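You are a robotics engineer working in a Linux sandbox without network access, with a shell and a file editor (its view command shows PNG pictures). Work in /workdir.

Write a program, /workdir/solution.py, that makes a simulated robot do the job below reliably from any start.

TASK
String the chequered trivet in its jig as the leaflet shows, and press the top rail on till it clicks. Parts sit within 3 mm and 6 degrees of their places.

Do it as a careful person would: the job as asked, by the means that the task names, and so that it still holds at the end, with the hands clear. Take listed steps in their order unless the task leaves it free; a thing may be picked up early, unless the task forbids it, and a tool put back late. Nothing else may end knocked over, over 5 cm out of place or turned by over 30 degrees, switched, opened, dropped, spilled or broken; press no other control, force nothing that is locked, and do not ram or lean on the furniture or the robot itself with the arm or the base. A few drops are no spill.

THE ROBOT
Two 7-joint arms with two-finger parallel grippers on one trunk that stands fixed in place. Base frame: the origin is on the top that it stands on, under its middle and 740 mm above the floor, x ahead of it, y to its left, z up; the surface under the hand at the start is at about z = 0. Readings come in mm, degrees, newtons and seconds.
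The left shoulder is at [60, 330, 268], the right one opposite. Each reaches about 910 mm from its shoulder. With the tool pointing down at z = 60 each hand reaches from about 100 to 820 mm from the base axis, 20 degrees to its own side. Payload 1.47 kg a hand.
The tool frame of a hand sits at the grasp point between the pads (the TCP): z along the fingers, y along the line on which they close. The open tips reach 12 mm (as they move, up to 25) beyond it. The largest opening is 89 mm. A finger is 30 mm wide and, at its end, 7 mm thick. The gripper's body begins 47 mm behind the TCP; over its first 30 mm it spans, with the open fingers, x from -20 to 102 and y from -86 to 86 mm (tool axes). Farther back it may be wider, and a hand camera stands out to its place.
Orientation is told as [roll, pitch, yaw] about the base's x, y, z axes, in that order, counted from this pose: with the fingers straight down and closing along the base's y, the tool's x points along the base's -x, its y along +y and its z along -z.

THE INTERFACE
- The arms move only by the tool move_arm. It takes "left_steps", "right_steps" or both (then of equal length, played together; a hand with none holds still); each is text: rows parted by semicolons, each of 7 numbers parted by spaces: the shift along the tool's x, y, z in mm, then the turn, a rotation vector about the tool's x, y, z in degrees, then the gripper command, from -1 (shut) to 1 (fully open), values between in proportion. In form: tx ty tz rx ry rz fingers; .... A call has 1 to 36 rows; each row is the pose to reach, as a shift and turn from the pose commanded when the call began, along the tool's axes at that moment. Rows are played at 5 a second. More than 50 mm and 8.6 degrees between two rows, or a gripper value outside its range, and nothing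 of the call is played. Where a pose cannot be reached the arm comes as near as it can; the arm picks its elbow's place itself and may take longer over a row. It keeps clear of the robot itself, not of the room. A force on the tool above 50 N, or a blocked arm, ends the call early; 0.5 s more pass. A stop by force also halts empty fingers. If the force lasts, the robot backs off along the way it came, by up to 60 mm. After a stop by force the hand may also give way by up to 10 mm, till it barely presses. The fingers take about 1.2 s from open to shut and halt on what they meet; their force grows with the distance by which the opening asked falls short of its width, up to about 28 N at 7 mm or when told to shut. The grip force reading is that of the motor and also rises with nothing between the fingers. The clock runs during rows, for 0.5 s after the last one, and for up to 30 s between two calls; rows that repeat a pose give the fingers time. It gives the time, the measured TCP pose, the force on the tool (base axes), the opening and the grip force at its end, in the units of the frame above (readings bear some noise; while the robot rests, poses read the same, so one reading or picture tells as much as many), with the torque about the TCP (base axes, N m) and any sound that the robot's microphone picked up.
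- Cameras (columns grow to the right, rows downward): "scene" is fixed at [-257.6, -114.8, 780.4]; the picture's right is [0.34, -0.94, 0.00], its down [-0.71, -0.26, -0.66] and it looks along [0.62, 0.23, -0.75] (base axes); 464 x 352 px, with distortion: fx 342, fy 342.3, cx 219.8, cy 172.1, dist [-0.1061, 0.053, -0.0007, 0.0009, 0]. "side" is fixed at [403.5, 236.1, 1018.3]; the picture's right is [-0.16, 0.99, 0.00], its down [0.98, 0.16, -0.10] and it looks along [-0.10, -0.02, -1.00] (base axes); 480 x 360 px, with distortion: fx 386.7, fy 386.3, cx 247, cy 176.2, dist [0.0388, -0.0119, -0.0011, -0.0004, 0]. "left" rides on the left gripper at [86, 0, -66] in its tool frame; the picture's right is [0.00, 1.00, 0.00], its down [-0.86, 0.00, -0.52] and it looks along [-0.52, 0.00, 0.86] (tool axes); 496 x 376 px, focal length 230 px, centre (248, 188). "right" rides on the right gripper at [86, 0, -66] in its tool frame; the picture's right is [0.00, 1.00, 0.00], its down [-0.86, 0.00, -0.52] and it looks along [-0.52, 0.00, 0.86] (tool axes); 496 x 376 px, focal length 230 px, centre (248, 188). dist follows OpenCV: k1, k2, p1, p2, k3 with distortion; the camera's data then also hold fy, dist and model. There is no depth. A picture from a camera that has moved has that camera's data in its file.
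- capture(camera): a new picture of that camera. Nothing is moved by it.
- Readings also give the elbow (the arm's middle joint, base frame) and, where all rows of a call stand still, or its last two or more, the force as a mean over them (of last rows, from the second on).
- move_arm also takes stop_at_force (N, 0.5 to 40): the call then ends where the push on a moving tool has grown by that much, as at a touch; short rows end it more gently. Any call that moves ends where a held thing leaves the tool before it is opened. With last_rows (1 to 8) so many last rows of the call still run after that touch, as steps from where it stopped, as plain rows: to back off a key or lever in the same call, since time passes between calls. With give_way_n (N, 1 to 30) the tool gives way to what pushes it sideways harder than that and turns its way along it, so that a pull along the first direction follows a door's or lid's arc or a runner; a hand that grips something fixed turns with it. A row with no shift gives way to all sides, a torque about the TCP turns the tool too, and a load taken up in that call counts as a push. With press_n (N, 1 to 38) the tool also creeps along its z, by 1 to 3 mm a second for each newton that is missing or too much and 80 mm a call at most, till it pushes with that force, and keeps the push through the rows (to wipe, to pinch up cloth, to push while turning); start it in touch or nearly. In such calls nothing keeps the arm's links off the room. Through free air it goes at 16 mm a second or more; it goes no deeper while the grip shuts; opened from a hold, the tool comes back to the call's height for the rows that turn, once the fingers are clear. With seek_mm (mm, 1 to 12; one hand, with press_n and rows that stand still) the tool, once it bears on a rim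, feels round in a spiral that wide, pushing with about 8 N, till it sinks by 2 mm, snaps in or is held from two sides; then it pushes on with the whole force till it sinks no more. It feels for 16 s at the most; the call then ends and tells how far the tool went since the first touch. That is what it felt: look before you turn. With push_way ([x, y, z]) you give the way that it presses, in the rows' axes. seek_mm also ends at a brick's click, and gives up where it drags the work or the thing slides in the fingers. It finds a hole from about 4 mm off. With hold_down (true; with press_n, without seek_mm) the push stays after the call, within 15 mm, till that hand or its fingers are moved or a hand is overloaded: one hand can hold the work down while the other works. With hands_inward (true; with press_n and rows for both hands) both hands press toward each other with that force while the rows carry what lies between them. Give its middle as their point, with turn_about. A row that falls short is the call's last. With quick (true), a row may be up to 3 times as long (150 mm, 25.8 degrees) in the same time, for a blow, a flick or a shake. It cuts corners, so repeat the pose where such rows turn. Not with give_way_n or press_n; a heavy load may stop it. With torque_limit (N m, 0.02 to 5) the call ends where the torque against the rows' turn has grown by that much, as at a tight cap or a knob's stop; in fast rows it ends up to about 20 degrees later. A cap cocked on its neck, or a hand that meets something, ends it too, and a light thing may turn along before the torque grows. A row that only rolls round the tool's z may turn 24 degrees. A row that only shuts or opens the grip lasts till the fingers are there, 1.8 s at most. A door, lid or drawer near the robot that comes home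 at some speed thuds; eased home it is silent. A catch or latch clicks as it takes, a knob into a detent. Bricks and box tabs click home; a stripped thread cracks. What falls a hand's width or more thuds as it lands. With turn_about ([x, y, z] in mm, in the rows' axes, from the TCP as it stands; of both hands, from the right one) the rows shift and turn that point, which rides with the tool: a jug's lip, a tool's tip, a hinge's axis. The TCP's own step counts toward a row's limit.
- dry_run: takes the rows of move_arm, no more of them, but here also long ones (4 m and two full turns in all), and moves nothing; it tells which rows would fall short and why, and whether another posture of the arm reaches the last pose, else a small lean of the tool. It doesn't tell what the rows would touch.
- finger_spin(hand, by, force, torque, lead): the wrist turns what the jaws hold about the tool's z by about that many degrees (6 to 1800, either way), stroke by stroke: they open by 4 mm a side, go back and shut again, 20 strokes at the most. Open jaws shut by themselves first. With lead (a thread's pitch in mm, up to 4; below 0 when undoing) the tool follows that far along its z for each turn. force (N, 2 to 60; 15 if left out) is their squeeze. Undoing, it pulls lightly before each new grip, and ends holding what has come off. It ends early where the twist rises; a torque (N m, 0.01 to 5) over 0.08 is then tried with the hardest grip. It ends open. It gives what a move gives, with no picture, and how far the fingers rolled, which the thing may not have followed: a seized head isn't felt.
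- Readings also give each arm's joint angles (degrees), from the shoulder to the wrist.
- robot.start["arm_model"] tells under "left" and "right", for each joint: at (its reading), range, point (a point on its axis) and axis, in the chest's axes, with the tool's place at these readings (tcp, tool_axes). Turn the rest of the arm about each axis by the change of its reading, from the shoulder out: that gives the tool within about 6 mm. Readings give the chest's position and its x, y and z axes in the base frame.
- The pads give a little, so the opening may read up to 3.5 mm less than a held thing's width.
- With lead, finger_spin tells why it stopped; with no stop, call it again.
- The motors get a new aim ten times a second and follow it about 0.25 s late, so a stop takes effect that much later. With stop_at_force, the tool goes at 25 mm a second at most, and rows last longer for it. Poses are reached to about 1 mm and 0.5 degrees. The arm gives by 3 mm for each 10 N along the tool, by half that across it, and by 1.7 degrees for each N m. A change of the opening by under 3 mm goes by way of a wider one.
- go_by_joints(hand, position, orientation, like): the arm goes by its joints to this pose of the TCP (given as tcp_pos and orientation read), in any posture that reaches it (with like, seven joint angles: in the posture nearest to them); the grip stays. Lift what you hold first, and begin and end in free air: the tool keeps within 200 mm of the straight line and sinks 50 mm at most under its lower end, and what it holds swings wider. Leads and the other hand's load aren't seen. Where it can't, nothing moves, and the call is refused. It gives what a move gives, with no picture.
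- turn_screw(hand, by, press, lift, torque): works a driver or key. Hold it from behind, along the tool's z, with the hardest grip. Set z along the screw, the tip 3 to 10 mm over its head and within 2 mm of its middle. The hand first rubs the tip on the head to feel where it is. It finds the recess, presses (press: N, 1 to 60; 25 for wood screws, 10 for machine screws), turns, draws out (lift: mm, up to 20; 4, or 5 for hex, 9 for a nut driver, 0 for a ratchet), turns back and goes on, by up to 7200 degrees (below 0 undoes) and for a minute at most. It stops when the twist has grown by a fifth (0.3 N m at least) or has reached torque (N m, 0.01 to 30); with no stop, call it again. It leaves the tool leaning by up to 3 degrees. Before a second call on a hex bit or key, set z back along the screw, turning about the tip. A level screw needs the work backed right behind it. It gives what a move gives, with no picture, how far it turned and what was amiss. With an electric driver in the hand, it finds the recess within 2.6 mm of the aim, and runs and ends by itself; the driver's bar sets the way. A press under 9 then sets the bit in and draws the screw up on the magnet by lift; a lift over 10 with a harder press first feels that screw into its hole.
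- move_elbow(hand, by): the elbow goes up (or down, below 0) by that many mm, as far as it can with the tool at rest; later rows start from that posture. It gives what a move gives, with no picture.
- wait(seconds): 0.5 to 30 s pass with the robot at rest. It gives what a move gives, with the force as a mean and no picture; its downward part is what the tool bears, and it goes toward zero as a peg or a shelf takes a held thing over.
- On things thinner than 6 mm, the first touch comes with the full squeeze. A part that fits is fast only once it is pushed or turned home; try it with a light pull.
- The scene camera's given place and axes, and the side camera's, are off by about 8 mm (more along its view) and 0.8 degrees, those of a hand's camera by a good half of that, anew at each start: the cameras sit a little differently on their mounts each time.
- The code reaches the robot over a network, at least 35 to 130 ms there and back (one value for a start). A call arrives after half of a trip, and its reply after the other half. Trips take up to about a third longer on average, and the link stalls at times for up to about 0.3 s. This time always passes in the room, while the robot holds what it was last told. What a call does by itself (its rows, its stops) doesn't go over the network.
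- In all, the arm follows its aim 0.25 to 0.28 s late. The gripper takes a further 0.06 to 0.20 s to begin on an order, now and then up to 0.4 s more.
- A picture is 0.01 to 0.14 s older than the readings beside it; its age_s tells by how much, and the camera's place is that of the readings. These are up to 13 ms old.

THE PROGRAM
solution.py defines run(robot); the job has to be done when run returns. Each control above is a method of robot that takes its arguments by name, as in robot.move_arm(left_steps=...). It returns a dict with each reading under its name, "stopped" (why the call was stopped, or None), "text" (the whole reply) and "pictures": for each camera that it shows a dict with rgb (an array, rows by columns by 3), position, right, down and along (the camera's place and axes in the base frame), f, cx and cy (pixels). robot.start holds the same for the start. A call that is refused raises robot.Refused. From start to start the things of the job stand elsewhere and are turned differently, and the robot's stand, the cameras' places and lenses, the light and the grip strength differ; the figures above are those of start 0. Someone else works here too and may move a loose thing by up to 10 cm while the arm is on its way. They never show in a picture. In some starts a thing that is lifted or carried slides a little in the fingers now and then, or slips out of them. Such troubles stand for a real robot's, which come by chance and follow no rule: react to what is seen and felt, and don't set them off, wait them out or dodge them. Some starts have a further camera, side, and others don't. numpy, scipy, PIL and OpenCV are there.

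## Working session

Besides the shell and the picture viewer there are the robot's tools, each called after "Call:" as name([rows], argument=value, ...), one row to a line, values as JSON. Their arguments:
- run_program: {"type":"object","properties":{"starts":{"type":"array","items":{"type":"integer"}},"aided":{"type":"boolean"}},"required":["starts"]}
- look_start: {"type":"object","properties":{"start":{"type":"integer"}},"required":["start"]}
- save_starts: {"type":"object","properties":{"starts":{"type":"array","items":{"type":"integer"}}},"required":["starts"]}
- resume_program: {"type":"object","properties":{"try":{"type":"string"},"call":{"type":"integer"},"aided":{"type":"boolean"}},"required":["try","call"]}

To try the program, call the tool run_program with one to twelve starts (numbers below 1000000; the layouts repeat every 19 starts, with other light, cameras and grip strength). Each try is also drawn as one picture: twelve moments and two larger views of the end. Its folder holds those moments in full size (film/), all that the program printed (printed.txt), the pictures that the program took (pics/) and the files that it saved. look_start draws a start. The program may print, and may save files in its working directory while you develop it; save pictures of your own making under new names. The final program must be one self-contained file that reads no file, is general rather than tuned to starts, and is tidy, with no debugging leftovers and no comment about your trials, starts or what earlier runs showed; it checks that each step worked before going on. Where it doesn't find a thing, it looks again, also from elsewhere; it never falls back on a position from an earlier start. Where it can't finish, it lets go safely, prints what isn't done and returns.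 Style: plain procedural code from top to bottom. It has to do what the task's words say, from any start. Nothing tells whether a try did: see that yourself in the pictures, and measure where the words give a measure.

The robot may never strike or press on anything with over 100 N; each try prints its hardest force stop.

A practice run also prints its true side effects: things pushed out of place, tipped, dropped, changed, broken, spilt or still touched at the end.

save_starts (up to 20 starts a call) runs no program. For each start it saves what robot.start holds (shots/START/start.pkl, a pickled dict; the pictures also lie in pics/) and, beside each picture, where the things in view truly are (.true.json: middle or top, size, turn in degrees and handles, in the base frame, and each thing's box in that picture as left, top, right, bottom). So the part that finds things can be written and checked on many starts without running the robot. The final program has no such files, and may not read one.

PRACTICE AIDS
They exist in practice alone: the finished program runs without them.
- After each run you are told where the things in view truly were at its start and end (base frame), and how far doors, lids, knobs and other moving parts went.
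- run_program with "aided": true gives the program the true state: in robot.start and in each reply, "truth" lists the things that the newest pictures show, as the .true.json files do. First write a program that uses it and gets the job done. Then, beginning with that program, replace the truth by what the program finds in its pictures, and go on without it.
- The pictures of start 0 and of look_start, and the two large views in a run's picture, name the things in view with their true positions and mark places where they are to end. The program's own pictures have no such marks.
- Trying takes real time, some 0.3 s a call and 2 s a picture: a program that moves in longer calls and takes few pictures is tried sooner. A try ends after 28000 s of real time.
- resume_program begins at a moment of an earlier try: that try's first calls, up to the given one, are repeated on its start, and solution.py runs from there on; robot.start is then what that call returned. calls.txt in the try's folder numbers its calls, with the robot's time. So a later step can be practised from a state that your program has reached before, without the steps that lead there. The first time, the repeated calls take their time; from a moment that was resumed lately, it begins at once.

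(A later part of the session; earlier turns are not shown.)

```bash
cd /workdir && cat dev/build.sh && cat dev/trace.py && cat src/a_head.py src/b_geom.py
```

```text
#!/bin/bash
cd /workdir
cat src/*.py > solution.py
if [ "$1" != final ]; then
cat >> solution.py <<'X'


_TRACE_OUT='survey do_step adjust_cameras find_leaflet choose_part plan_fitting look_closely enter'.split()
_TRACE_IN='do_step park look_at grip shift_part put_down recover release thread fit_rod_rail'.split()
X
cat dev/trace.py >> solution.py
fi
python -c "import solution" && wc -l solution.py


# ======== development wrapper
import time as _t, pickle as _pk, functools as _ft, traceback as _tb
_LOG=[];_F=[None];_ST={'t':0,'truth':[]}
def _f(x):
    if isinstance(x,np.ndarray): return '['+' '.join(f'{v:.1f}' for v in x.ravel())+']'
    if isinstance(x,float): return f'{x:.2f}'
    if isinstance(x,SimpleNamespace):
        if hasattr(x,'name'): return x.name
        if hasattr(x,'centre'): return f"<{x.kind} {_f(x.centre)} y{x.yaw:.0f} h{x.size[2]:.0f} m{getattr(x,'match',0):.2f} d{getattr(x,'doubt',0):.0f} t{x.tries}>"
        if hasattr(x,'foot'): return f'<{x.kind} {x.along} {x.foot}>'
        if hasattr(x,'way'): return f'<plan {x.arm.name} yaw {x.yaw:.0f} gap {x.gap}>'
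        return '.'
    if isinstance(x,(list,tuple)): return '('+','.join(_f(v) for v in x)+')' if len(x)<5 else f'({len(x)})'
    if isinstance(x,dict): return '{'+','.join(f'{k}:{_f(v)}' for k,v in x.items())+'}'
    return str(x)[:200]
def _p(*a): print(f"{_ST['t']:.0f}",*a,file=_F[0],flush=True)
def _wrap(name,enter=False):
    fn=globals()[name]
    def w(*a,**k):
        if enter: _p('>>',name,*[_f(x) for x in a[1:]])
        try: r=fn(*a,**k)
        except Exception as e: _p('!!',name,repr(e)[:200]);raise
        if not enter: _p('<<',name,*[_f(x) for x in a[1:] if not callable(x)],'=',_f(r))
        if name in('survey',):
            W=a[0];_p('jig',_f(W.jig),W.jig.yaw,'leaflet',_f(W.leaflet),'holder',_f(W.holder));_p('parts',*[_f(x) for x in W.parts])
        if name=='do_step':
            _p('truth',*[f"{t['name'].replace('large ','')[:4]}{[int(v) for v in t['centre']]}y{t['yaw']:.0f}t{t['tilt']}" for t in _ST['truth'] if t['centre'][2]>40 and 'leaf' not in t['name']])
        return r
    globals()[name]=w
for _n in _TRACE_OUT: _wrap(_n)
for _n in _TRACE_IN: _wrap(_n,True)
class _R:
    def __init__(s,r): s.r=r;s.start=r.start;s.Refused=r.Refused;s.n=0
    def __getattr__(s,name):
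        def call(**k):
            s.n+=1
            r=getattr(s.r,name)(**k);_ST['t']=r.get('time_s',_ST['t'])
            if r.get('truth'): _ST['truth']=r['truth']
            if name=='move_arm':
                h='left' if 'left_steps' in k else 'right'
                _p(f'  #{s.n} mv',h[0],k[h+'_steps'].count(';')+1,r[h+'_tcp_pos'],r[h+'_orientation'],'F',r[h+'_wrist_force'],'gap',r[h+'_finger_gap'],'J',[round(j) for j in r[h+'_joint angles']],k.get('stop_at_force',''),('STOP '+r['stopped'][:110]) if r['stopped'] else '',('HEARD '+r['heard']) if r.get('heard') else '')
            elif name=='dry_run': _p(f'  #{s.n} dry',r['text'].split('truth')[0][:230].replace('\n',' '))
            else: _p(f'  #{s.n}',name,k)
            return r
        return call
_run=run
def run(robot):
    _F[0]=open('out.txt','w');t0=_t.time();c0=_t.process_time()
    try: _run(_R(robot))
    except Exception: _p(_tb.format_exc());raise
    finally: _p('REAL',round(_t.time()-t0),'CPU',round(_t.process_time()-c0))
"""String the chequered trivet in its jig and press the top rail on.

The hand cameras find the jig, the leaflet and the loose parts, and are calibrated on the jig's screws.
Each part is looked at once more from close by, picked, threaded with a force stop and felt for its seat.
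Lengths are in mm, angles in degrees, forces in N. A pose is [x, y, z, roll, pitch, yaw] of a TCP.
"""
from itertools import permutations, product
from types import SimpleNamespace

import cv2
import numpy as np
from scipy import ndimage
from scipy.optimize import least_squares
from scipy.spatial.transform import Rotation

# The kit. Sizes are (length, width, height) of a thing as it stands in the trivet or on the table.
PITCH = 19.5
SIZES = {
    'pale': (19.4, 12.0, 39.0),
    'dark': (39.0, 12.0, 19.4),
    'top rail': (117.0, 12.0, 19.4),
    'rod rail': (117.0, 12.0, 108.0),
    'holder': (148.0, 52.0, 18.0),
    'jig': (198.0, 71.0, 14.0),
}
UNIT_BOX = np.array(list(product((-0.5, 0.5), repeat=3)))
HOLDER_SHAPE = np.r_[UNIT_BOX, UNIT_BOX[1::2] * [0.96, 0.71, 1.9]]
BEVEL = np.array([1.5, 0.0, 1.5])
SCREWS = np.array([[u, v, 7.6] for u in (-87.05, 87.05) for v in (-22.95, 22.95)])
BRACKETS = (142.0, 37.0, 30.0)
LEAFLET = (420.0, 175.0, 265.0)
ROD_TIPS = 122.0
KIT_RADIUS = 620.0

# The leaflet's steps: the part, its place along the jig, the height of its foot, and how far the fingers
# are set off along the jig so that they pass the neighbouring block.
STEPS = [SimpleNamespace(kind=kind, along=rods * PITCH, foot=foot, offset=offset) for kind, rods, foot, offset in (
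    ('rod rail', 0, 14.0, 0),
    ('pale', -2.5, 33.4, 0), ('pale', -1.5, 33.4, 8.5), ('pale', 2.5, 33.4, 0), ('pale', 1.5, 33.4, -8.5),
    ('dark', 0, 33.4, 0), ('dark', 0, 52.8, 0),
    ('pale', -0.5, 72.2, 0), ('pale', 0.5, 72.2, 8.5),
    ('dark', -2, 72.2, 0), ('dark', -2, 91.6, 0), ('dark', 2, 72.2, 0), ('dark', 2, 91.6, 0),
    ('top rail', 0, 111.0, 0),
)]

# The hand.
GRIP_HEIGHTS = {'rod rail': 68.0, 'pale': 45.0, 'dark': 28.0, 'top rail': 28.0}  # of the TCP over the foot
FINGER_TIPS = 25.2
PALM = 47.0
CAMERA = np.array([86.0, 0.0, -66.0])
SIGHT = np.array([-0.33, 0.0, 0.944])  # a ray of the hand camera that passes clear of the fingers
SHOULDERS = {'left': np.array([60.0, 330.0]), 'right': np.array([60.0, -330.0])}
OPEN = 24.0
HOVER = 175.0


class Setback(Exception):
    """A step went wrong in a way that a new look and a new try can mend."""


class GiveUp(Exception):
    """The job can't be finished."""


# ---------------------------------------------------------------- geometry

def turn_z(yaw):
    c, s = np.cos(np.radians(yaw)), np.sin(np.radians(yaw))
    return np.array([[c, -s, 0], [s, c, 0], [0, 0, 1]])


def wrap(angle, period=360):
    return (angle + period / 2) % period - period / 2


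def bearing(vector):
    return np.degrees(np.arctan2(vector[1], vector[0]))


def make_thing(kind, size, x, y, yaw, floor=0.0):
    """A box that stands on the height floor, with its length along yaw."""
    return SimpleNamespace(kind=kind, size=np.array(size, float), yaw=float(yaw), tries=0,
                           centre=np.array([x, y, floor + size[2] / 2]))


def on_thing(thing, points):
    """Base coordinates of points given in the thing's own frame."""
    return thing.centre + np.asarray(points, float) @ turn_z(thing.yaw).T


def corners(thing):
    return on_thing(thing, UNIT_BOX * thing.size)


def leaflet_points(leaflet, points):
    """Base coordinates of (along, behind, up) points, counted from the middle of the leaflet's front edge."""
    return np.r_[leaflet[:2], 0] + np.asarray(points, float) @ turn_z(leaflet[2]).T


def tool_axes(pose):
    """The tool's x, y and z as columns."""
    return Rotation.from_euler('xyz', pose[3:], degrees=True).as_matrix() * [-1, 1, -1]


def at_height(pose, height):
    return np.r_[pose[:2], height, pose[3:]]


def line(start, goal, step):
    """Poses on the straight way to goal, without start."""
    change = np.r_[(goal - start)[:3], wrap((goal - start)[3:])]
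    count = int(np.ceil(max(np.linalg.norm(change[:3]) / step, np.abs(change[3:]).sum() / 8, 1e-3)))
    return [start + change * k / count for k in range(1, count + 1)]


def box_of(thing, margin=0.0):
    """A box as its centre, its axes in rows and its half sizes."""
    return thing.centre, turn_z(thing.yaw).T, thing.size / 2 + margin


def hand_boxes(pose, gap, load=None):
    """Boxes round the fingers, their links, the body, the camera, the wrist and a load given in the tool's frame."""
    half, axes = gap / 2, tool_axes(pose)
    finger = [(-16, 16, half, half + 7.5, 14, FINGER_TIPS), (-16, 16, half, half + 15, -14, 14),
              (-17, 17, half, half + 36, -30, -14), (-17, 17, half, half + 54, -52, -30)]
    spans = np.array(finger + [(x0, x1, -y1, -y0, z0, z1) for x0, x1, y0, y1, z0, z1 in finger] + [
        (-24, 35, -56, 56, -90, -PALM), (-60, 40, -56, 56, -200, -83), (30, 113, -18, 18, -100, -62),
        (-85, 85, -85, 85, -320, -200)], float).reshape(-1, 3, 2)
    boxes = [(pose[:3] + axes @ span.mean(1), axes.T, (span[:, 1] - span[:, 0]) / 2) for span in spans]
    if load is not None:
        boxes.append((pose[:3] + axes @ load[0], load[1] @ axes.T, load[2]))
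    return boxes


def in_tool_frame(box, pose):
    axes = tool_axes(pose)
    return (box[0] - pose[:3]) @ axes, box[1] @ axes, box[2]


def separation(boxes, others):
    """The least clear distance between two sets of boxes along a separating axis; below 0 where they overlap."""
    (centre_a, axes_a, half_a), (centre_b, axes_b, half_b) = [map(np.array, zip(*group)) for group in (boxes, others)]
    apart = centre_b[None] - centre_a[:, None]
    reach = np.linalg.norm(half_a, axis=1)[:, None, None] + half_b[None]
    a, b = np.nonzero((np.abs(np.einsum('bij,abj->abi', axes_b, apart)) < reach + 70).all(-1))
    if not len(a):
        return 70.0
    crossed = np.cross(axes_a[a][:, :, None], axes_b[b][:, None]).reshape(-1, 9, 3)
    tests = np.concatenate([axes_a[a], axes_b[b], crossed], 1)
    lengths = np.linalg.norm(tests, axis=-1)
    gaps = np.abs(np.einsum('nkj,nj->nk', tests, apart[a, b]))
    for axes, half in ((axes_a[a], half_a[a]), (axes_b[b], half_b[b])):
        gaps -= np.einsum('nki,ni->nk', np.abs(np.einsum('nkj,nij->nki', tests, axes)), half)
    return np.where(lengths > 0.05, gaps / np.maximum(lengths, 0.05), -np.inf).max(1).min()
```

```bash
cd /workdir && cat src/c_vision.py
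```

```text
# ---------------------------------------------------------------- pictures

def make_view(picture, mount=(0, 0, 0, 0, 0, 0)):
    """A pinhole view with maps of how much redder and yellower than the green table each pixel is."""
    rgb, f, cx, cy = picture['rgb'], picture['f'], picture['cx'], picture['cy']
    if 'dist' in picture:
        given = np.array([[f, 0, cx], [0, picture['fy'], cy], [0, 0, 1]])
        wanted = np.array([[f, 0, cx], [0, f, cy], [0, 0, 1]])
        rgb = cv2.undistort(rgb, given, np.array(picture['dist']), None, wanted)
    rgb = cv2.GaussianBlur(rgb.astype(np.float32), (0, 0), 0.6)
    r, g, b = cv2.split(rgb + 4)
    red, yellow = np.log(r / g), np.log(g / b)
    lit = g > 0.4 * np.median(g)
    greenest = lit & (red < np.percentile(red[lit], 10) + 0.05)
    red -= np.median(red[greenest])
    yellow -= np.median(yellow[greenest])
    u, _, vt = np.linalg.svd(np.array([picture['right'], picture['down'], picture['along']]).T)
    view = SimpleNamespace(
        f=f, middle=np.array([cx, cy]), given=(np.array(picture['position']), u @ vt),
        red=red, yellow=yellow, light=(r + g) / (2 * np.median(g[greenest])),
        table=(cv2.GaussianBlur(red, (0, 0), 0.8) < 0.07) & (g > 0.3 * np.median(g[greenest])),
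        wood=red > 0.2)
    view.warmth = (np.exp(red + yellow) - 1) * b / np.median(b[greenest])
    set_mount(view, mount)
    return view


def set_mount(view, mount):
    """Correct the view's place by the shift and turn of the camera on its mount."""
    origin, axes = view.given
    view.origin = origin + axes @ np.asarray(mount[:3])
    view.axes = axes @ Rotation.from_rotvec(mount[3:], degrees=True).as_matrix()


def project(view, points):
    q = (np.asarray(points) - view.origin) @ view.axes
    return q[..., :2] / np.maximum(q[..., 2:], 1e-3) * view.f + view.middle


def back_project(view, pixel, height):
    ray = view.axes @ np.r_[(np.asarray(pixel) - view.middle) / view.f, 1]
    return view.origin + ray * (height - view.origin[2]) / min(ray[2], -1e-3)


def sample(image, pixels, order=1):
    """The image's values at these pixels, and 0 outside of it."""
    return ndimage.map_coordinates(image.astype(np.float32, copy=False), [pixels[..., 1], pixels[..., 0]], order=order)


def silhouette(shape, pixels, grow=0):
    mask = np.zeros(shape, np.uint8)
    hull = cv2.convexHull(np.clip(pixels, -4000, 4000).astype(np.float32))
    cv2.fillConvexPoly(mask, np.round(hull * 16).astype(np.int32), 1, shift=4)
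    return cv2.dilate(mask, np.ones((2 * grow + 1, 2 * grow + 1), np.uint8)) > 0


def find_plate(view, kind, colour):
    """The best match for a flat rectangular thing of this colour mask with table around it: (score, thing)."""
    size, cell = SIZES[kind], 4.0
    x, y = np.meshgrid(np.arange(-200, 900, cell), np.arange(-900, 900, cell), indexing='ij')
    pixels = project(view, np.stack([x, y, np.full_like(x, 0.7 * size[2])], -1))
    own, table = sample(colour, pixels), sample(view.table, pixels)
    offsets = np.stack(np.meshgrid(*[np.arange(-35, 36) * cell] * 2, indexing='ij'), -1)
    best = (-1.0, None)
    for yaw in range(0, 180, 5):
        beyond = (np.abs(offsets @ turn_z(yaw)[:2, :2]) - np.array(size[:2]) / 2).max(-1)
        inside, ring = (beyond < 0).astype(np.float32), ((beyond > 6) & (beyond < 18)).astype(np.float32)
        score = np.minimum(cv2.filter2D(own - table, -1, inside / inside.sum()),
                           0.25 + cv2.filter2D(table - own, -1, ring / ring.sum()))
        score += 0.2 * cv2.filter2D(own, -1, inside / inside.sum() - ring / ring.sum())
        at = np.unravel_index(np.argmax(score), score.shape)
        if score[at] > best[0]:
            best = (float(score[at]), make_thing(kind, size, x[at], y[at], yaw))
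    return best


def find_jig(view):
    return find_plate(view, 'jig', view.wood & (view.yellow > 0.2) & (view.light > 0.9))


def outline_edges(view, thing, trim, reach):
    """Points of the thing's outline in its own frame, their normals in the picture, and where the edge is seen."""
    shape = HOLDER_SHAPE if thing.kind == 'holder' else UNIT_BOX
    pixels = project(view, on_thing(thing, shape * (thing.size - trim)))
    hull = cv2.convexHull(pixels.astype(np.float32), returnPoints=False).ravel()
    points, normals = [], []
    for i, j in zip(hull, np.roll(hull, -1)):
        side = pixels[j] - pixels[i]
        length = np.linalg.norm(side) + 1e-6
        count = int(np.clip(length / 1.5, 1, 24))
        margin = min(0.5, 2.0 / length)
        points += [shape[i] + t * (shape[j] - shape[i]) for t in np.linspace(margin, 1 - margin, count)]
        normals += [np.array([side[1], -side[0]]) / length] * count
    points, normals = np.array(points), np.array(normals)
    start = project(view, on_thing(thing, points * (thing.size - trim)))
    steps = np.arange(-reach - 2, reach + 2.01, 0.25)
    lines = start[:, None] + steps[None, :, None] * normals[:, None]
    red, rows = sample(view.red, lines), np.arange(len(points))
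    fall = (red[:, :-8] - red[:, 8:]) * (sample(view.table, lines[:, 8:] + 2 * normals[:, None]) + 0.2)
    window = 8 + np.argmax(fall[:, 4:-4], 1)[:, None] + np.arange(-8, 9)
    slope = np.maximum(-np.diff(red[rows[:, None], window], axis=1), 0) ** 2
    offset = (slope * (steps[window[:, 1:]] - 0.125)).sum(1) / (slope.sum(1) + 1e-9)
    seen = start + offset[:, None] * normals
    valid = (sample(view.wood, seen - 1.5 * normals) > 0.5) & (sample(view.table, seen + 3 * normals) > 0.5)
    return points[valid], normals[valid], seen[valid], len(points)


def fit_outline(view, thing, reaches=(3, 2, 1)):
    """Shift and turn the thing till its outline lies on the edges; sets match, the share of it that does."""
    thing.match, trim = 0.0, BEVEL.copy()
    for reach in reaches:
        points, normals, seen, count = outline_edges(view, thing, trim, reach)
        if len(points) < 8:
            return thing
        start = np.r_[thing.centre[:2], thing.yaw, BEVEL[:2]]

        def misses(values):
            thing.centre[:2], thing.yaw, trim[:2] = values[:2], values[2], values[3:]
            miss = ((seen - project(view, on_thing(thing, points * (thing.size - trim)))) * normals).sum(1)
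            return np.r_[miss / (1 + miss ** 2) ** 0.25, (values - start) * [0.02, 0.02, 0.02, 0.4, 0.6]]

        left = misses(least_squares(misses, start, method='lm', max_nfev=60).x)[:-5]
    wrong_size = np.sum(np.maximum(np.abs(trim - BEVEL) - 1.5, 0) ** 2)
    thing.match = float(np.exp(-0.5 * (left / 0.7) ** 2).sum() / count * np.exp(-wrong_size / 8))
    return thing


def find_disc(view, image, place, radius, reach):
    """The pixel of a level disc near place that is darker in this image than its surround, or None."""
    cell = 0.25
    rim, search = int((radius + 1.6) / cell), int(reach / cell)
    steps = np.arange(-rim - search, rim + search + 1) * cell
    grid = np.stack(np.meshgrid(steps, steps, [0.0]), -1)[:, :, 0]
    distance = np.linalg.norm(grid[search:-search, search:-search], axis=-1)
    disc = np.clip((distance - radius) / 1.6 + 0.5, 0, 1).astype(np.float32)
    used = (distance < radius + 1.6).astype(np.float32)
    score = cv2.matchTemplate(sample(image, project(view, place + grid), 3), disc, cv2.TM_CCOEFF_NORMED, mask=used)
    score = np.nan_to_num(score, posinf=0, neginf=0)
    i, j = np.unravel_index(np.argmax(score), score.shape)
    if score[i, j] < 0.8 or min(i, j) == 0 or max(i, j) == 2 * search:
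        return None
    peak = [(a - c) / (2 * (a - 2 * b + c)) for a, b, c in (score[i, j - 1:j + 2], score[i - 1:i + 2, j])]
    return project(view, place + np.r_[(np.array([j, i]) + peak - search) * cell, 0])


def find_screws(view, jig, reach):
    """The jig's screws that this view shows, as (number, pixel)."""
    pixels = [find_disc(view, view.warmth, place, 3.8, reach) for place in on_thing(jig, SCREWS)]
    return [(number, pixel) for number, pixel in enumerate(pixels) if pixel is not None]


def adjust_cameras(jig, sightings):
    """Fit the jig's place and the cameras' mounts to the screws in sightings of (camera, view, screws)."""
    cameras = sorted({camera for camera, _, _ in sightings})

    def misses(values):
        jig.centre[:2], jig.yaw = values[:2], values[2]
        places, mounts = on_thing(jig, SCREWS), values[3:].reshape(-1, 6)
        miss = [(mounts / [20, 20, 30, 2, 2, 2]).ravel()]
        for camera, view, screws in sightings:
            set_mount(view, mounts[cameras.index(camera)])
            miss += [project(view, places[number]) - pixel for number, pixel in screws]
        return np.concatenate(miss)

    start = np.r_[jig.centre[:2], jig.yaw, np.zeros(6 * len(cameras))]
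    result = least_squares(misses, start, loss='soft_l1', f_scale=0.3)
    error = np.sqrt(np.mean(misses(result.x)[6 * len(cameras):] ** 2))
    return dict(zip(cameras, result.x[3:].reshape(-1, 6))), error


def find_leaflet(jig, views):
    """The middle and direction of the leaflet's front edge; the leaflet stands behind the jig."""
    width, depth, height = LEAFLET
    front = [(u, 0, 0) for u in np.linspace(-0.48, 0.48, 12) * width]
    sides = [(u * width, t * depth, t * height) for u in (-0.5, 0.5) for t in (0.04, 0.1, 0.16, 0.22)]
    edge = np.array(front + sides)
    inward = np.array([(0, 0.55, 0.83)] * len(front) + [(-np.sign(u), 0, 0) for u, _, _ in sides])
    outward = np.array([(0, -1, 0)] * len(front) + [(np.sign(u), 0, 0) for u, _, _ in sides])
    facing = jig.yaw + (180 if (turn_z(jig.yaw).T @ jig.centre)[1] < 0 else 0)
    best = np.r_[jig.centre[:2] + turn_z(facing)[:2, 1] * 220, facing]
    for margin, spans, steps in ((12, (300, 150, 12), (12, 10, 4)), (4, (15, 12, 4), (3, 2, 0.5))):
        shifts = np.array(list(product(*[np.arange(-s, s + 0.01, d) for s, d in zip(spans, steps)])))
        guesses = best + shifts @ turn_z(best[2]).T
        axes = Rotation.from_euler('z', guesses[:, 2:], degrees=True).as_matrix()
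        points = np.einsum('nij,skj->snki', axes, [edge + margin * outward, edge + margin * inward])
        points[..., :2] += guesses[:, None, :2]
        scores = []
        for view in views:
            outside, inside = project(view, points)
            scores.append(sample(view.table, outside, 0) * sample(~view.table & ~view.wood, inside, 0))
        score = np.max(scores, 0).mean(1) + np.mean(scores, 0).mean(1)
        best = guesses[score > score.max() - 0.01].mean(0)
    return best, np.max(scores, 0).mean(1).max()


def match_shape(view, mask, corner, thing):
    """Set the thing where its silhouette covers most of a cut-out of a mask; returns the pixels gained."""
    best, start = (-np.inf,), thing.centre.copy()
    for thing.yaw in range(0, 180, 10 if thing.size[0] < 60 else 4):
        pixels = project(view, on_thing(thing, UNIT_BOX * (thing.size - BEVEL)))
        low = np.floor(pixels.min(0))
        template = silhouette(tuple(np.ceil(pixels.max(0) - low + 1).astype(int)[::-1]), pixels - low)
        gain = cv2.filter2D(mask * 2 - 1, -1, template.astype(np.float32), anchor=(0, 0),
                            borderType=cv2.BORDER_REPLICATE)
        row, column = np.unravel_index(np.argmax(gain), gain.shape)
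        if gain[row, column] > best[0]:
            best = (gain[row, column], thing.yaw, corner + [column, row] - low)
    thing.yaw = float(best[1])
    thing.centre = back_project(view, project(view, start) + best[2], start[2])
    return best[0]


def best_part(view, blob, floor=0.0):
    """The block or rail, lying on any of its faces, that explains most of this blob, or None."""
    rows, columns = np.nonzero(blob)
    middle = np.array([columns.mean(), rows.mean()])
    place = back_project(view, middle, floor + 10)
    area = blob.sum() * (np.dot(place - view.origin, view.axes[:, 2]) / view.f) ** 2
    if not 120 < area < 9000:
        return None
    corner = np.maximum([columns.min() - 6, rows.min() - 6], 0)
    mask = blob[corner[1]:rows.max() + 7, corner[0]:columns.max() + 7].astype(np.float32)
    guesses = []
    for kind in ('dark', 'top rail'):
        for size in permutations(SIZES[kind]):
            if size[0] > size[1] and (kind == 'dark' or area > 500):
                x, y, _ = back_project(view, middle, floor + size[2] / 2)
                thing = make_thing(kind, size, x, y, 0, floor)
                guesses.append((match_shape(view, mask, corner, thing), thing))
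    most, best = max(gain for gain, _ in guesses), (0, None)
    for gain, thing in guesses:
        if gain > 0.7 * most:
            fit_outline(view, thing, (2, 1))
            if thing.match * gain > best[0]:
                best = (thing.match * gain, thing)
    return best[1]


def find_parts(view, hidden, jig):
    """The loose parts that this view shows outside of the hidden pixels."""
    parts, left = [], view.wood & ~hidden
    labels, _ = ndimage.label(left)
    blobs = [labels == number for number in np.flatnonzero(np.bincount(labels.ravel()) > 20) if number]
    while blobs:
        blob = blobs.pop()
        rim = ndimage.binary_dilation(blob, iterations=4) & ~ndimage.binary_dilation(blob, iterations=2)
        place = back_project(view, np.mean(np.nonzero(blob), 1)[::-1], 10)
        steepness = (view.origin - place)[2] / np.linalg.norm(view.origin - place)
        if view.table[rim].mean() < 0.3 or steepness < 0.5 or np.linalg.norm(place - jig.centre) > KIT_RADIUS:
            continue
        part = best_part(view, blob)
        if part is None or part.match < 0.45:
            continue
        outline = project(view, corners(part))
        own = blob & silhouette(blob.shape, outline)
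        if not own.any():
            continue
        if part.kind == 'dark' and np.percentile(view.yellow[own], 70) > 0.19:
            part.kind = 'pale'
        around = silhouette(blob.shape, outline, 4) & ~silhouette(blob.shape, outline, 3)
        whole = view.table[around].mean() * sample(np.ones(blob.shape), outline, 0).mean()
        part.doubt = np.linalg.norm(view.origin - place) / steepness ** 2 / (part.match * whole ** 2 + 1e-3) ** 3
        parts.append(part)
        rest, _ = ndimage.label(blob & ~silhouette(blob.shape, outline, 2))
        blobs += [rest == number for number in np.flatnonzero(np.bincount(rest.ravel()) > 20) if number]
    return parts


def top_holes(view, part):
    """Where the holes in the part's top face are seen, in base coordinates."""
    length, width, height = part.size
    count = round(length / PITCH) if width < 15 else 0
    places = on_thing(part, np.outer((np.arange(count) - (count - 1) / 2) * PITCH, [1, 0, 0]) + [0, 0, height / 2])
    seen = [(find_disc(view, view.light, place, 2.2, 3), place) for place in places]
    return [(back_project(view, pixel, place[2]), place) for pixel, place in seen if pixel is not None]
```

```bash
cd /workdir && cat src/d_motion.py src/e_look.py
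```

```text
# ---------------------------------------------------------------- the room as obstacles

def rod_rail_in_holder(work):
    return make_thing('rod rail', SIZES['rod rail'], *work.holder.centre[:2], work.holder.yaw, SIZES['holder'][2])


def obstacles(work, without=None):
    """Boxes, with margins, round all that a hand must not touch."""
    jig, leaflet = work.jig, work.leaflet
    width, depth, height = LEAFLET
    lean = turn_z(leaflet[2]) @ Rotation.from_rotvec([-np.arctan2(depth, height), 0, 0]).as_matrix()
    boxes = [
        box_of(make_thing('table', (4000, 4000, 100), 0, 0, 0, -100), 1),
        box_of(make_thing('mast foot', (205, 104, 110), -32, 0, 0), 5),
        box_of(make_thing('mast', (260, 44, 800), -120, 0, 0, 100), 5),
        box_of(make_thing('wall', (4000, 100, 2000), *leaflet_points(leaflet, (0, depth + 60, 0))[:2], leaflet[2]), 25),
        (leaflet_points(leaflet, (0, depth / 2, height / 2)) + 60 * lean[:, 1], lean.T,
         np.array([width / 2, 60, np.hypot(depth, height) / 2]) + 6),
        box_of(jig, 1.5),
        box_of(make_thing('brackets', BRACKETS, *jig.centre[:2], jig.yaw), 1.5),
    ]
    if work.done:
        boxes.append(box_of(make_thing('trivet', (117, 12, ROD_TIPS), *jig.centre[:2], jig.yaw), 2))
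    if work.holder is not None:
        boxes.append(box_of(make_thing('holder', (148, 52, 26), *work.holder.centre[:2], work.holder.yaw), 2))
        if work.holder_full:
            boxes.append(box_of(rod_rail_in_holder(work), 2))
    return boxes + [box_of(part, 1.5) for part in work.parts if part is not without]


def is_clear(boxes, poses, gap=OPEN, load=None, margin=0.0):
    return all(separation(hand_boxes(pose, gap, load), boxes) >= margin for pose in poses)


# ---------------------------------------------------------------- moving

def note_readings(work, reply):
    for arm in work.arms:
        arm.measured = np.r_[reply[arm.name + '_tcp_pos'], reply[arm.name + '_orientation']]
        arm.opening = reply[arm.name + '_finger_gap']
        arm.joints = reply[arm.name + '_joint angles']
    work.heard += ' ' + str(reply.get('heard') or '')


def rows_for(arm, poses, gap):
    start, fingers = tool_axes(arm.pose), np.clip(gap / 44.4 - 1, -1, 1)
    rows = [np.r_[(pose[:3] - arm.pose[:3]) @ start,
                  Rotation.from_matrix(start.T @ tool_axes(pose)).as_rotvec(degrees=True), fingers] for pose in poses]
    return {arm.name + '_steps': ';'.join(' '.join(f'{value:.3f}' for value in row) for row in rows)}


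def play(work, arm, poses, gap=None, touch=None):
    """Take the hand through the poses. With touch, stop at that force and tell whether it was met."""
    arm.gap = arm.gap if gap is None else gap
    arm.parked, options = False, {'stop_at_force': touch} if touch else {}
    for chunk in np.array_split(np.array(poses), -(-len(poses) // 20)):
        try:
            reply = work.robot.move_arm(**rows_for(arm, chunk, arm.gap), **options)
        except work.robot.Refused as refusal:
            raise Setback(f'a move was refused: {refusal}')
        note_readings(work, reply)
        stopped, start = reply['stopped'] or '', arm.pose
        touched = bool(touch) and 'as much as was asked' in stopped
        astray = np.abs(np.r_[(arm.measured - chunk[-1])[:3], wrap((arm.measured - chunk[-1])[3:])]).max() > 12
        if touched:
            way = np.array(line(start, chunk[-1], 0.1))
            arm.pose = way[np.argmin(np.linalg.norm(way[:, :3] - arm.measured[:3], axis=1))]
        else:
            arm.pose = arm.measured if stopped or astray else chunk[-1]
        if arm.load is not None and ('left the tool' in stopped or arm.opening < 0.5 * arm.width):
            arm.load = None
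            work.lost_at = arm.measured[:3]
            raise Setback('the part slipped out of the fingers')
        if touched:
            return True
        if (stopped and 'left the tool' not in stopped) or astray:
            raise Setback(f'the {arm.name} hand did not get there: {stopped}')
    return False


def move(work, arm, pose, step=40, gap=None, touch=None):
    return play(work, arm, line(arm.pose, pose, 5 if touch else step), gap, touch)


def set_fingers(work, arm, gap):
    play(work, arm, [arm.pose], gap)


def settle(work, arm, pose):
    """Go to the pose, and take any lasting error of the arm out of its commanded pose."""
    for _ in range(5):
        move(work, arm, pose, 30)
        error = np.r_[(arm.measured - pose)[:3], wrap((arm.measured - pose)[3:])]
        close = np.abs(error).max() < 1.2
        arm.pose = arm.pose + error * (0.3 if close else 0.6)
        if close:
            return


def polar(arm, pose):
    """The pose's bearing and distance from the shoulder, and the wrist's twist: 0 with the camera outward."""
    reach = pose[:2] - SHOULDERS[arm.name]
    return bearing(reach), np.linalg.norm(reach), wrap(pose[5] - bearing(reach) - 180)


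def strain(arm, pose):
    """How awkward a pose is for an arm; infinite where it is out of the question."""
    azimuth, radius, twist = polar(arm, pose)
    wrist = pose[:3] - 240 * tool_axes(pose)[:, 2]
    stretch = np.linalg.norm(wrist - np.r_[SHOULDERS[arm.name], 268])
    if radius < 110 or stretch > 725 or abs(twist) > 168 or abs(azimuth) > 135:
        return np.inf
    near = min(polar(arm, np.r_[wrist, pose[3:]])[1], radius + 60)
    return (max(0, 290 - near) / 40) ** 2 + (max(0, stretch - 580) / 50) ** 2 + (max(0, abs(twist) - 110) / 25) ** 2


def sweep(arm, start, goal):
    """Poses from start to goal that keep off the arm's own foot and don't run the wrist into its stop."""
    (_, radius_0, twist_0), (_, radius_1, twist_1) = polar(arm, start), polar(arm, goal)
    if np.linalg.norm(start[:2] - arm.pose[:2]) < 20 and abs(wrap(start[5] - arm.pose[5])) < 5:
        wrist = arm.joints[6] * arm.wrist_sense
        twist_0 = wrist + wrap(twist_0 - wrist)
    poses = []
    for t in np.linspace(0, 1, 200):
        pose = start + t * (goal - start)
        azimuth, radius, _ = polar(arm, pose)
        least = min(270, radius_0 + t * (radius_1 - radius_0))
        pose[:2] = SHOULDERS[arm.name] + turn_z(azimuth)[:2, 0] * max(radius, least)
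        pose[5] = azimuth + 180 + twist_0 + t * (twist_1 - twist_0)
        poses.append(pose)
    steps = np.diff(poses, axis=0)
    rows = np.maximum(np.linalg.norm(steps[:, :3], axis=1) / 42, np.linalg.norm(wrap(steps[:, 3:]), axis=1) / 7.5)
    rows = np.r_[0, np.cumsum(rows)]
    marks = np.linspace(0, rows[-1], int(rows[-1]) + 2)[1:-1]
    return [poses[k] for k in np.searchsorted(rows, marks)] + [goal]


def route(work, arm, start, goal, boxes, gap=OPEN, load=None):
    """A way from start to goal that is clear of the boxes, or None."""
    inward = SHOULDERS[arm.name] - (start[:2] + goal[:2]) / 2
    hub = np.r_[(start[:2] + goal[:2]) / 2 + inward * max(0, 1 - 300 / np.linalg.norm(inward)), 0, 0, 0, 0]
    hub[5] = polar(arm, hub)[0] + 180 + (polar(arm, start)[2] + polar(arm, goal)[2]) / 2
    for stops, level in product(([], [hub]), (0, max(start[2], goal[2]), 240, 330)):
        ends = [at_height(pose, max(pose[2], level)) for pose in (start, goal)]
        stops = [ends[0]] + [at_height(stop, max(ends[0][2], ends[1][2])) for stop in stops] + [ends[1]]
        across = [pose for a, b in zip(stops, stops[1:]) for pose in sweep(arm, a, b)]
        up = line(start, ends[0], 40) if level > start[2] else []
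        down = line(ends[1], goal, 40) if level > goal[2] else []
        margin = min([10] + [separation(hand_boxes(end, gap, load), boxes) - 0.1 for end in ends])
        finely = [pose for a, b in zip(ends[:1] + across, across) for pose in line(a, b, 15)]
        if is_clear(boxes, finely, gap, load, margin):
            return up + across + down
    return None


def can_follow(work, arm, poses):
    """Whether the arm, from where it is, can follow these poses."""
    poses = [poses[k] for k in np.unique(np.linspace(0, len(poses) - 1, 36).round().astype(int))]
    try:
        return arm.name + ' hand would fall short' not in work.robot.dry_run(**rows_for(arm, poses, arm.gap))
    except work.robot.Refused:
        return False


def try_travel(work, arm, goal):
    """Take the empty hand to goal if there is a clear way that the arm can follow."""
    boxes = obstacles(work)
    way = is_clear(boxes, [goal], margin=8) and route(work, arm, arm.pose, goal, boxes)
    if not way or not can_follow(work, arm, way):
        return False
    play(work, arm, way, OPEN)
    return True


def park(work, arm):
    """Take the hand up and aside, away from the jig and the wall."""
    other = SHOULDERS['left' if arm.name == 'right' else 'right']
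    boxes, places = obstacles(work), []
    for azimuth, twist in product(range(-105, 106, 15), (-90, -45, 0, 45, 90)):
        pose = np.r_[SHOULDERS[arm.name] + 320 * turn_z(azimuth)[:2, 0], 320, 0, 0, azimuth + 180 + twist]
        away = min(np.linalg.norm(pose[:2] - work.jig.centre[:2]), 550) + min(np.linalg.norm(pose[:2] - other), 850)
        if is_clear(boxes, [pose], margin=40):
            places.append((0.2 * abs(azimuth) + 0.1 * abs(twist - polar(arm, arm.pose)[2]) - away, pose))
    for _, pose in sorted(places, key=lambda place: place[0])[:12]:
        if try_travel(work, arm, pose):
            break
    arm.parked = True


def make_room_for(work, arm):
    for other in work.arms:
        if other is not arm and not other.parked:
            park(work, other)


# ---------------------------------------------------------------- looking

def take_view(work, arm):
    return make_view(work.robot.capture(camera=arm.name)['pictures'][arm.name], arm.mount)


def viewing_poses(arm, point, distance):
    """Poses from which the arm's camera sees point from this distance, each with its cost."""
    poses = []
    for twist, pitch in product(range(-150, 151, 30), (20, 5, -10, -25)):
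        pose = np.r_[point, 0, pitch, polar(arm, np.r_[point, 0, 0, 0])[0] + 180 + twist]
        pose[:3] -= tool_axes(pose) @ (CAMERA + distance * SIGHT)
        pose[2] = max(pose[2], HOVER)
        poses.append((strain(arm, pose) + ((20 - pitch) / 20) ** 2, pose))
    return [(cost, pose) for cost, pose in poses if cost < np.inf]


def look_at(work, point, distance, arms=None, twist=None):
    """A view of point from the arm and pose that suit best, or None. twist asks for a side to look from."""
    choices = []
    for arm in arms or work.arms:
        for cost, pose in viewing_poses(arm, point, distance):
            wanted, weight = (polar(arm, arm.pose)[2], 120) if twist is None else (twist, 25)
            choices.append((cost + abs(polar(arm, pose)[2] - wanted) / weight + 1.5 * arm.parked, arm, pose))
    boxes = obstacles(work)
    choices = [choice for choice in sorted(choices, key=lambda c: c[0]) if is_clear(boxes, [choice[2]], margin=8)]
    for _, arm, pose in choices[:25]:
        make_room_for(work, arm)
        if try_travel(work, arm, pose):
            return take_view(work, arm)
    return None


def known_pixels(work, view):
    """The pixels that show the jig, the trivet, the holder or the leaflet."""
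    width, depth, height = LEAFLET
    shapes = [corners(work.jig), leaflet_points(work.leaflet, [
        (u * width, t * depth, t * height) for u in (-0.5, 0.5) for t in (0, 0.6)])]
    built = max([BRACKETS[2]] + [step.foot + SIZES[step.kind][2] for step in STEPS[1:work.done]])
    shapes.append(corners(make_thing('trivet', (117, 12, built + 4), *work.jig.centre[:2], work.jig.yaw)))
    shapes.append(corners(make_thing('brackets', BRACKETS, *work.jig.centre[:2], work.jig.yaw)))
    if work.holder is not None:
        shapes.append(on_thing(work.holder, HOLDER_SHAPE * work.holder.size))
        if work.holder_full:
            shapes.append(corners(make_thing('rail', (117, 12, 38), *work.holder.centre[:2], work.holder.yaw)))
    return np.any([silhouette(view.wood.shape, project(view, shape), 2) for shape in shapes], 0)


def shows_table(view, thing):
    """The share of the thing's inside where the view shows bare table instead."""
    inside = np.array(list(product((-0.35, 0, 0.35), (-0.2, 0.2), (-0.2, 0.2)))) * thing.size
    return sample(view.table, project(view, on_thing(thing, inside))).mean()


def take_in(work, view):
    """Bring what is known of the loose things up to date with a view; returns the parts that it shows."""
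    if work.holder is None or shows_table(view, work.holder) > 0.15:
        work.holder = None
        score, holder = find_plate(view, 'holder', view.wood & ~known_pixels(work, view))
        if score > 0.9 and np.linalg.norm(holder.centre - work.jig.centre) < KIT_RADIUS:
            work.holder = fit_outline(view, holder, (5, 3, 2))
    found = find_parts(view, known_pixels(work, view), work.jig)
    work.parts = [part for part in work.parts if shows_table(view, part) < 0.6]
    for new in found:
        cover = silhouette(view.wood.shape, project(view, corners(new)))
        rivals = [old for old in work.parts if not any(old is other for other in found) and (
            cover & silhouette(cover.shape, project(view, on_thing(old, 0.7 * UNIT_BOX * old.size)))).any()]
        new.tries = max([old.tries for old in rivals], default=0)
        if all(new.doubt < 2 * old.doubt for old in rivals):
            work.parts = [part for part in work.parts if not any(part is old for old in rivals)] + [new]
    for part in work.parts:
        part.doubt *= 1.03
    return found


def locate_jig(work):
    """Find the jig and the leaflet roughly, from the first pictures or else from raised hands."""
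    views = [make_view(picture) for picture in work.robot.start['pictures'].values()]
    found = [find_jig(view) for view in views]
    for arm, turn in product(work.arms, (0, 50, 100, 150)):
        if max(score for score, _ in found) > 0.9:
            break
        _, radius, twist = polar(arm, arm.pose)
        goal = at_height(arm.pose, 400)
        goal[:2] += (SHOULDERS[arm.name] - goal[:2]) * max(0, 1 - 330 / radius)
        goal[5] -= np.sign(twist) * 50 * (turn > 0)
        way = sweep(arm, arm.pose, goal)
        if can_follow(work, arm, way):
            play(work, arm, way, OPEN)
            views += [take_view(work, arm), make_view(work.robot.capture(camera='scene')['pictures']['scene'])]
            found += [find_jig(view) for view in views[-2:]]
    score, work.jig = max(found, key=lambda item: item[0])
    if score < 0.6:
        raise GiveUp('the jig was not found')
    work.leaflet, _ = find_leaflet(work.jig, views)


def survey(work):
    """Look over the table with both hands, and calibrate their cameras on the jig's screws."""
    close, views = [], []
    for arm in sorted(work.arms, key=lambda arm: -np.linalg.norm(SHOULDERS[arm.name] - work.jig.centre[:2])):
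        outward = np.sign((SHOULDERS[arm.name] - work.jig.centre[:2]) @ turn_z(work.jig.yaw)[:2, 0])
        side = np.sign(polar(arm, arm.pose)[2])
        views.append((arm, look_at(work, on_thing(work.jig, (250 * outward, 0, 0)), 430, [arm], 110 * side)))
        for twist in (135, 50, -50, -135):
            view = look_at(work, work.jig.centre, 250, [arm], twist * side)
            score, jig = find_jig(view) if view else (0, None)
            if score > 0.6:
                jig.yaw = work.jig.yaw + wrap(jig.yaw - work.jig.yaw, 180)
                close.append((arm.name, view, find_screws(view, fit_outline(view, jig, (6, 3, 2)), 8)))
                views.append((arm, view))
    for _ in range(2):
        close = [sighting for sighting in close if len(sighting[2]) >= 2]
        if len(close) < 2:
            raise GiveUp('the screws of the jig were not found')
        mounts, _ = adjust_cameras(work.jig, close)
        close = [(name, view, find_screws(view, work.jig, 2.5)) for name, view, _ in close]
    for arm in work.arms:
        arm.mount = mounts.get(arm.name, arm.mount)
    views = [(arm, view) for arm, view in views if view]
    for arm, view in views:
        set_mount(view, arm.mount)
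    work.leaflet, _ = find_leaflet(work.jig, [view for _, view in views])
    for _, view in views:
        take_in(work, view)


def search(work, is_found):
    """Look over the table, place after place, till is_found tells that the missing thing is known."""
    places = [leaflet_points(np.r_[work.jig.centre[:2], work.leaflet[2]], (along, behind, 0))
              for behind in (-30, -260) for along in (0, 330, -330)]
    for twist, place in product((None, 90, -90), places):
        if is_found():
            return True
        view = look_at(work, place, 400 if twist is None else 330, twist=twist)
        if view:
            take_in(work, view)
    return is_found()
```

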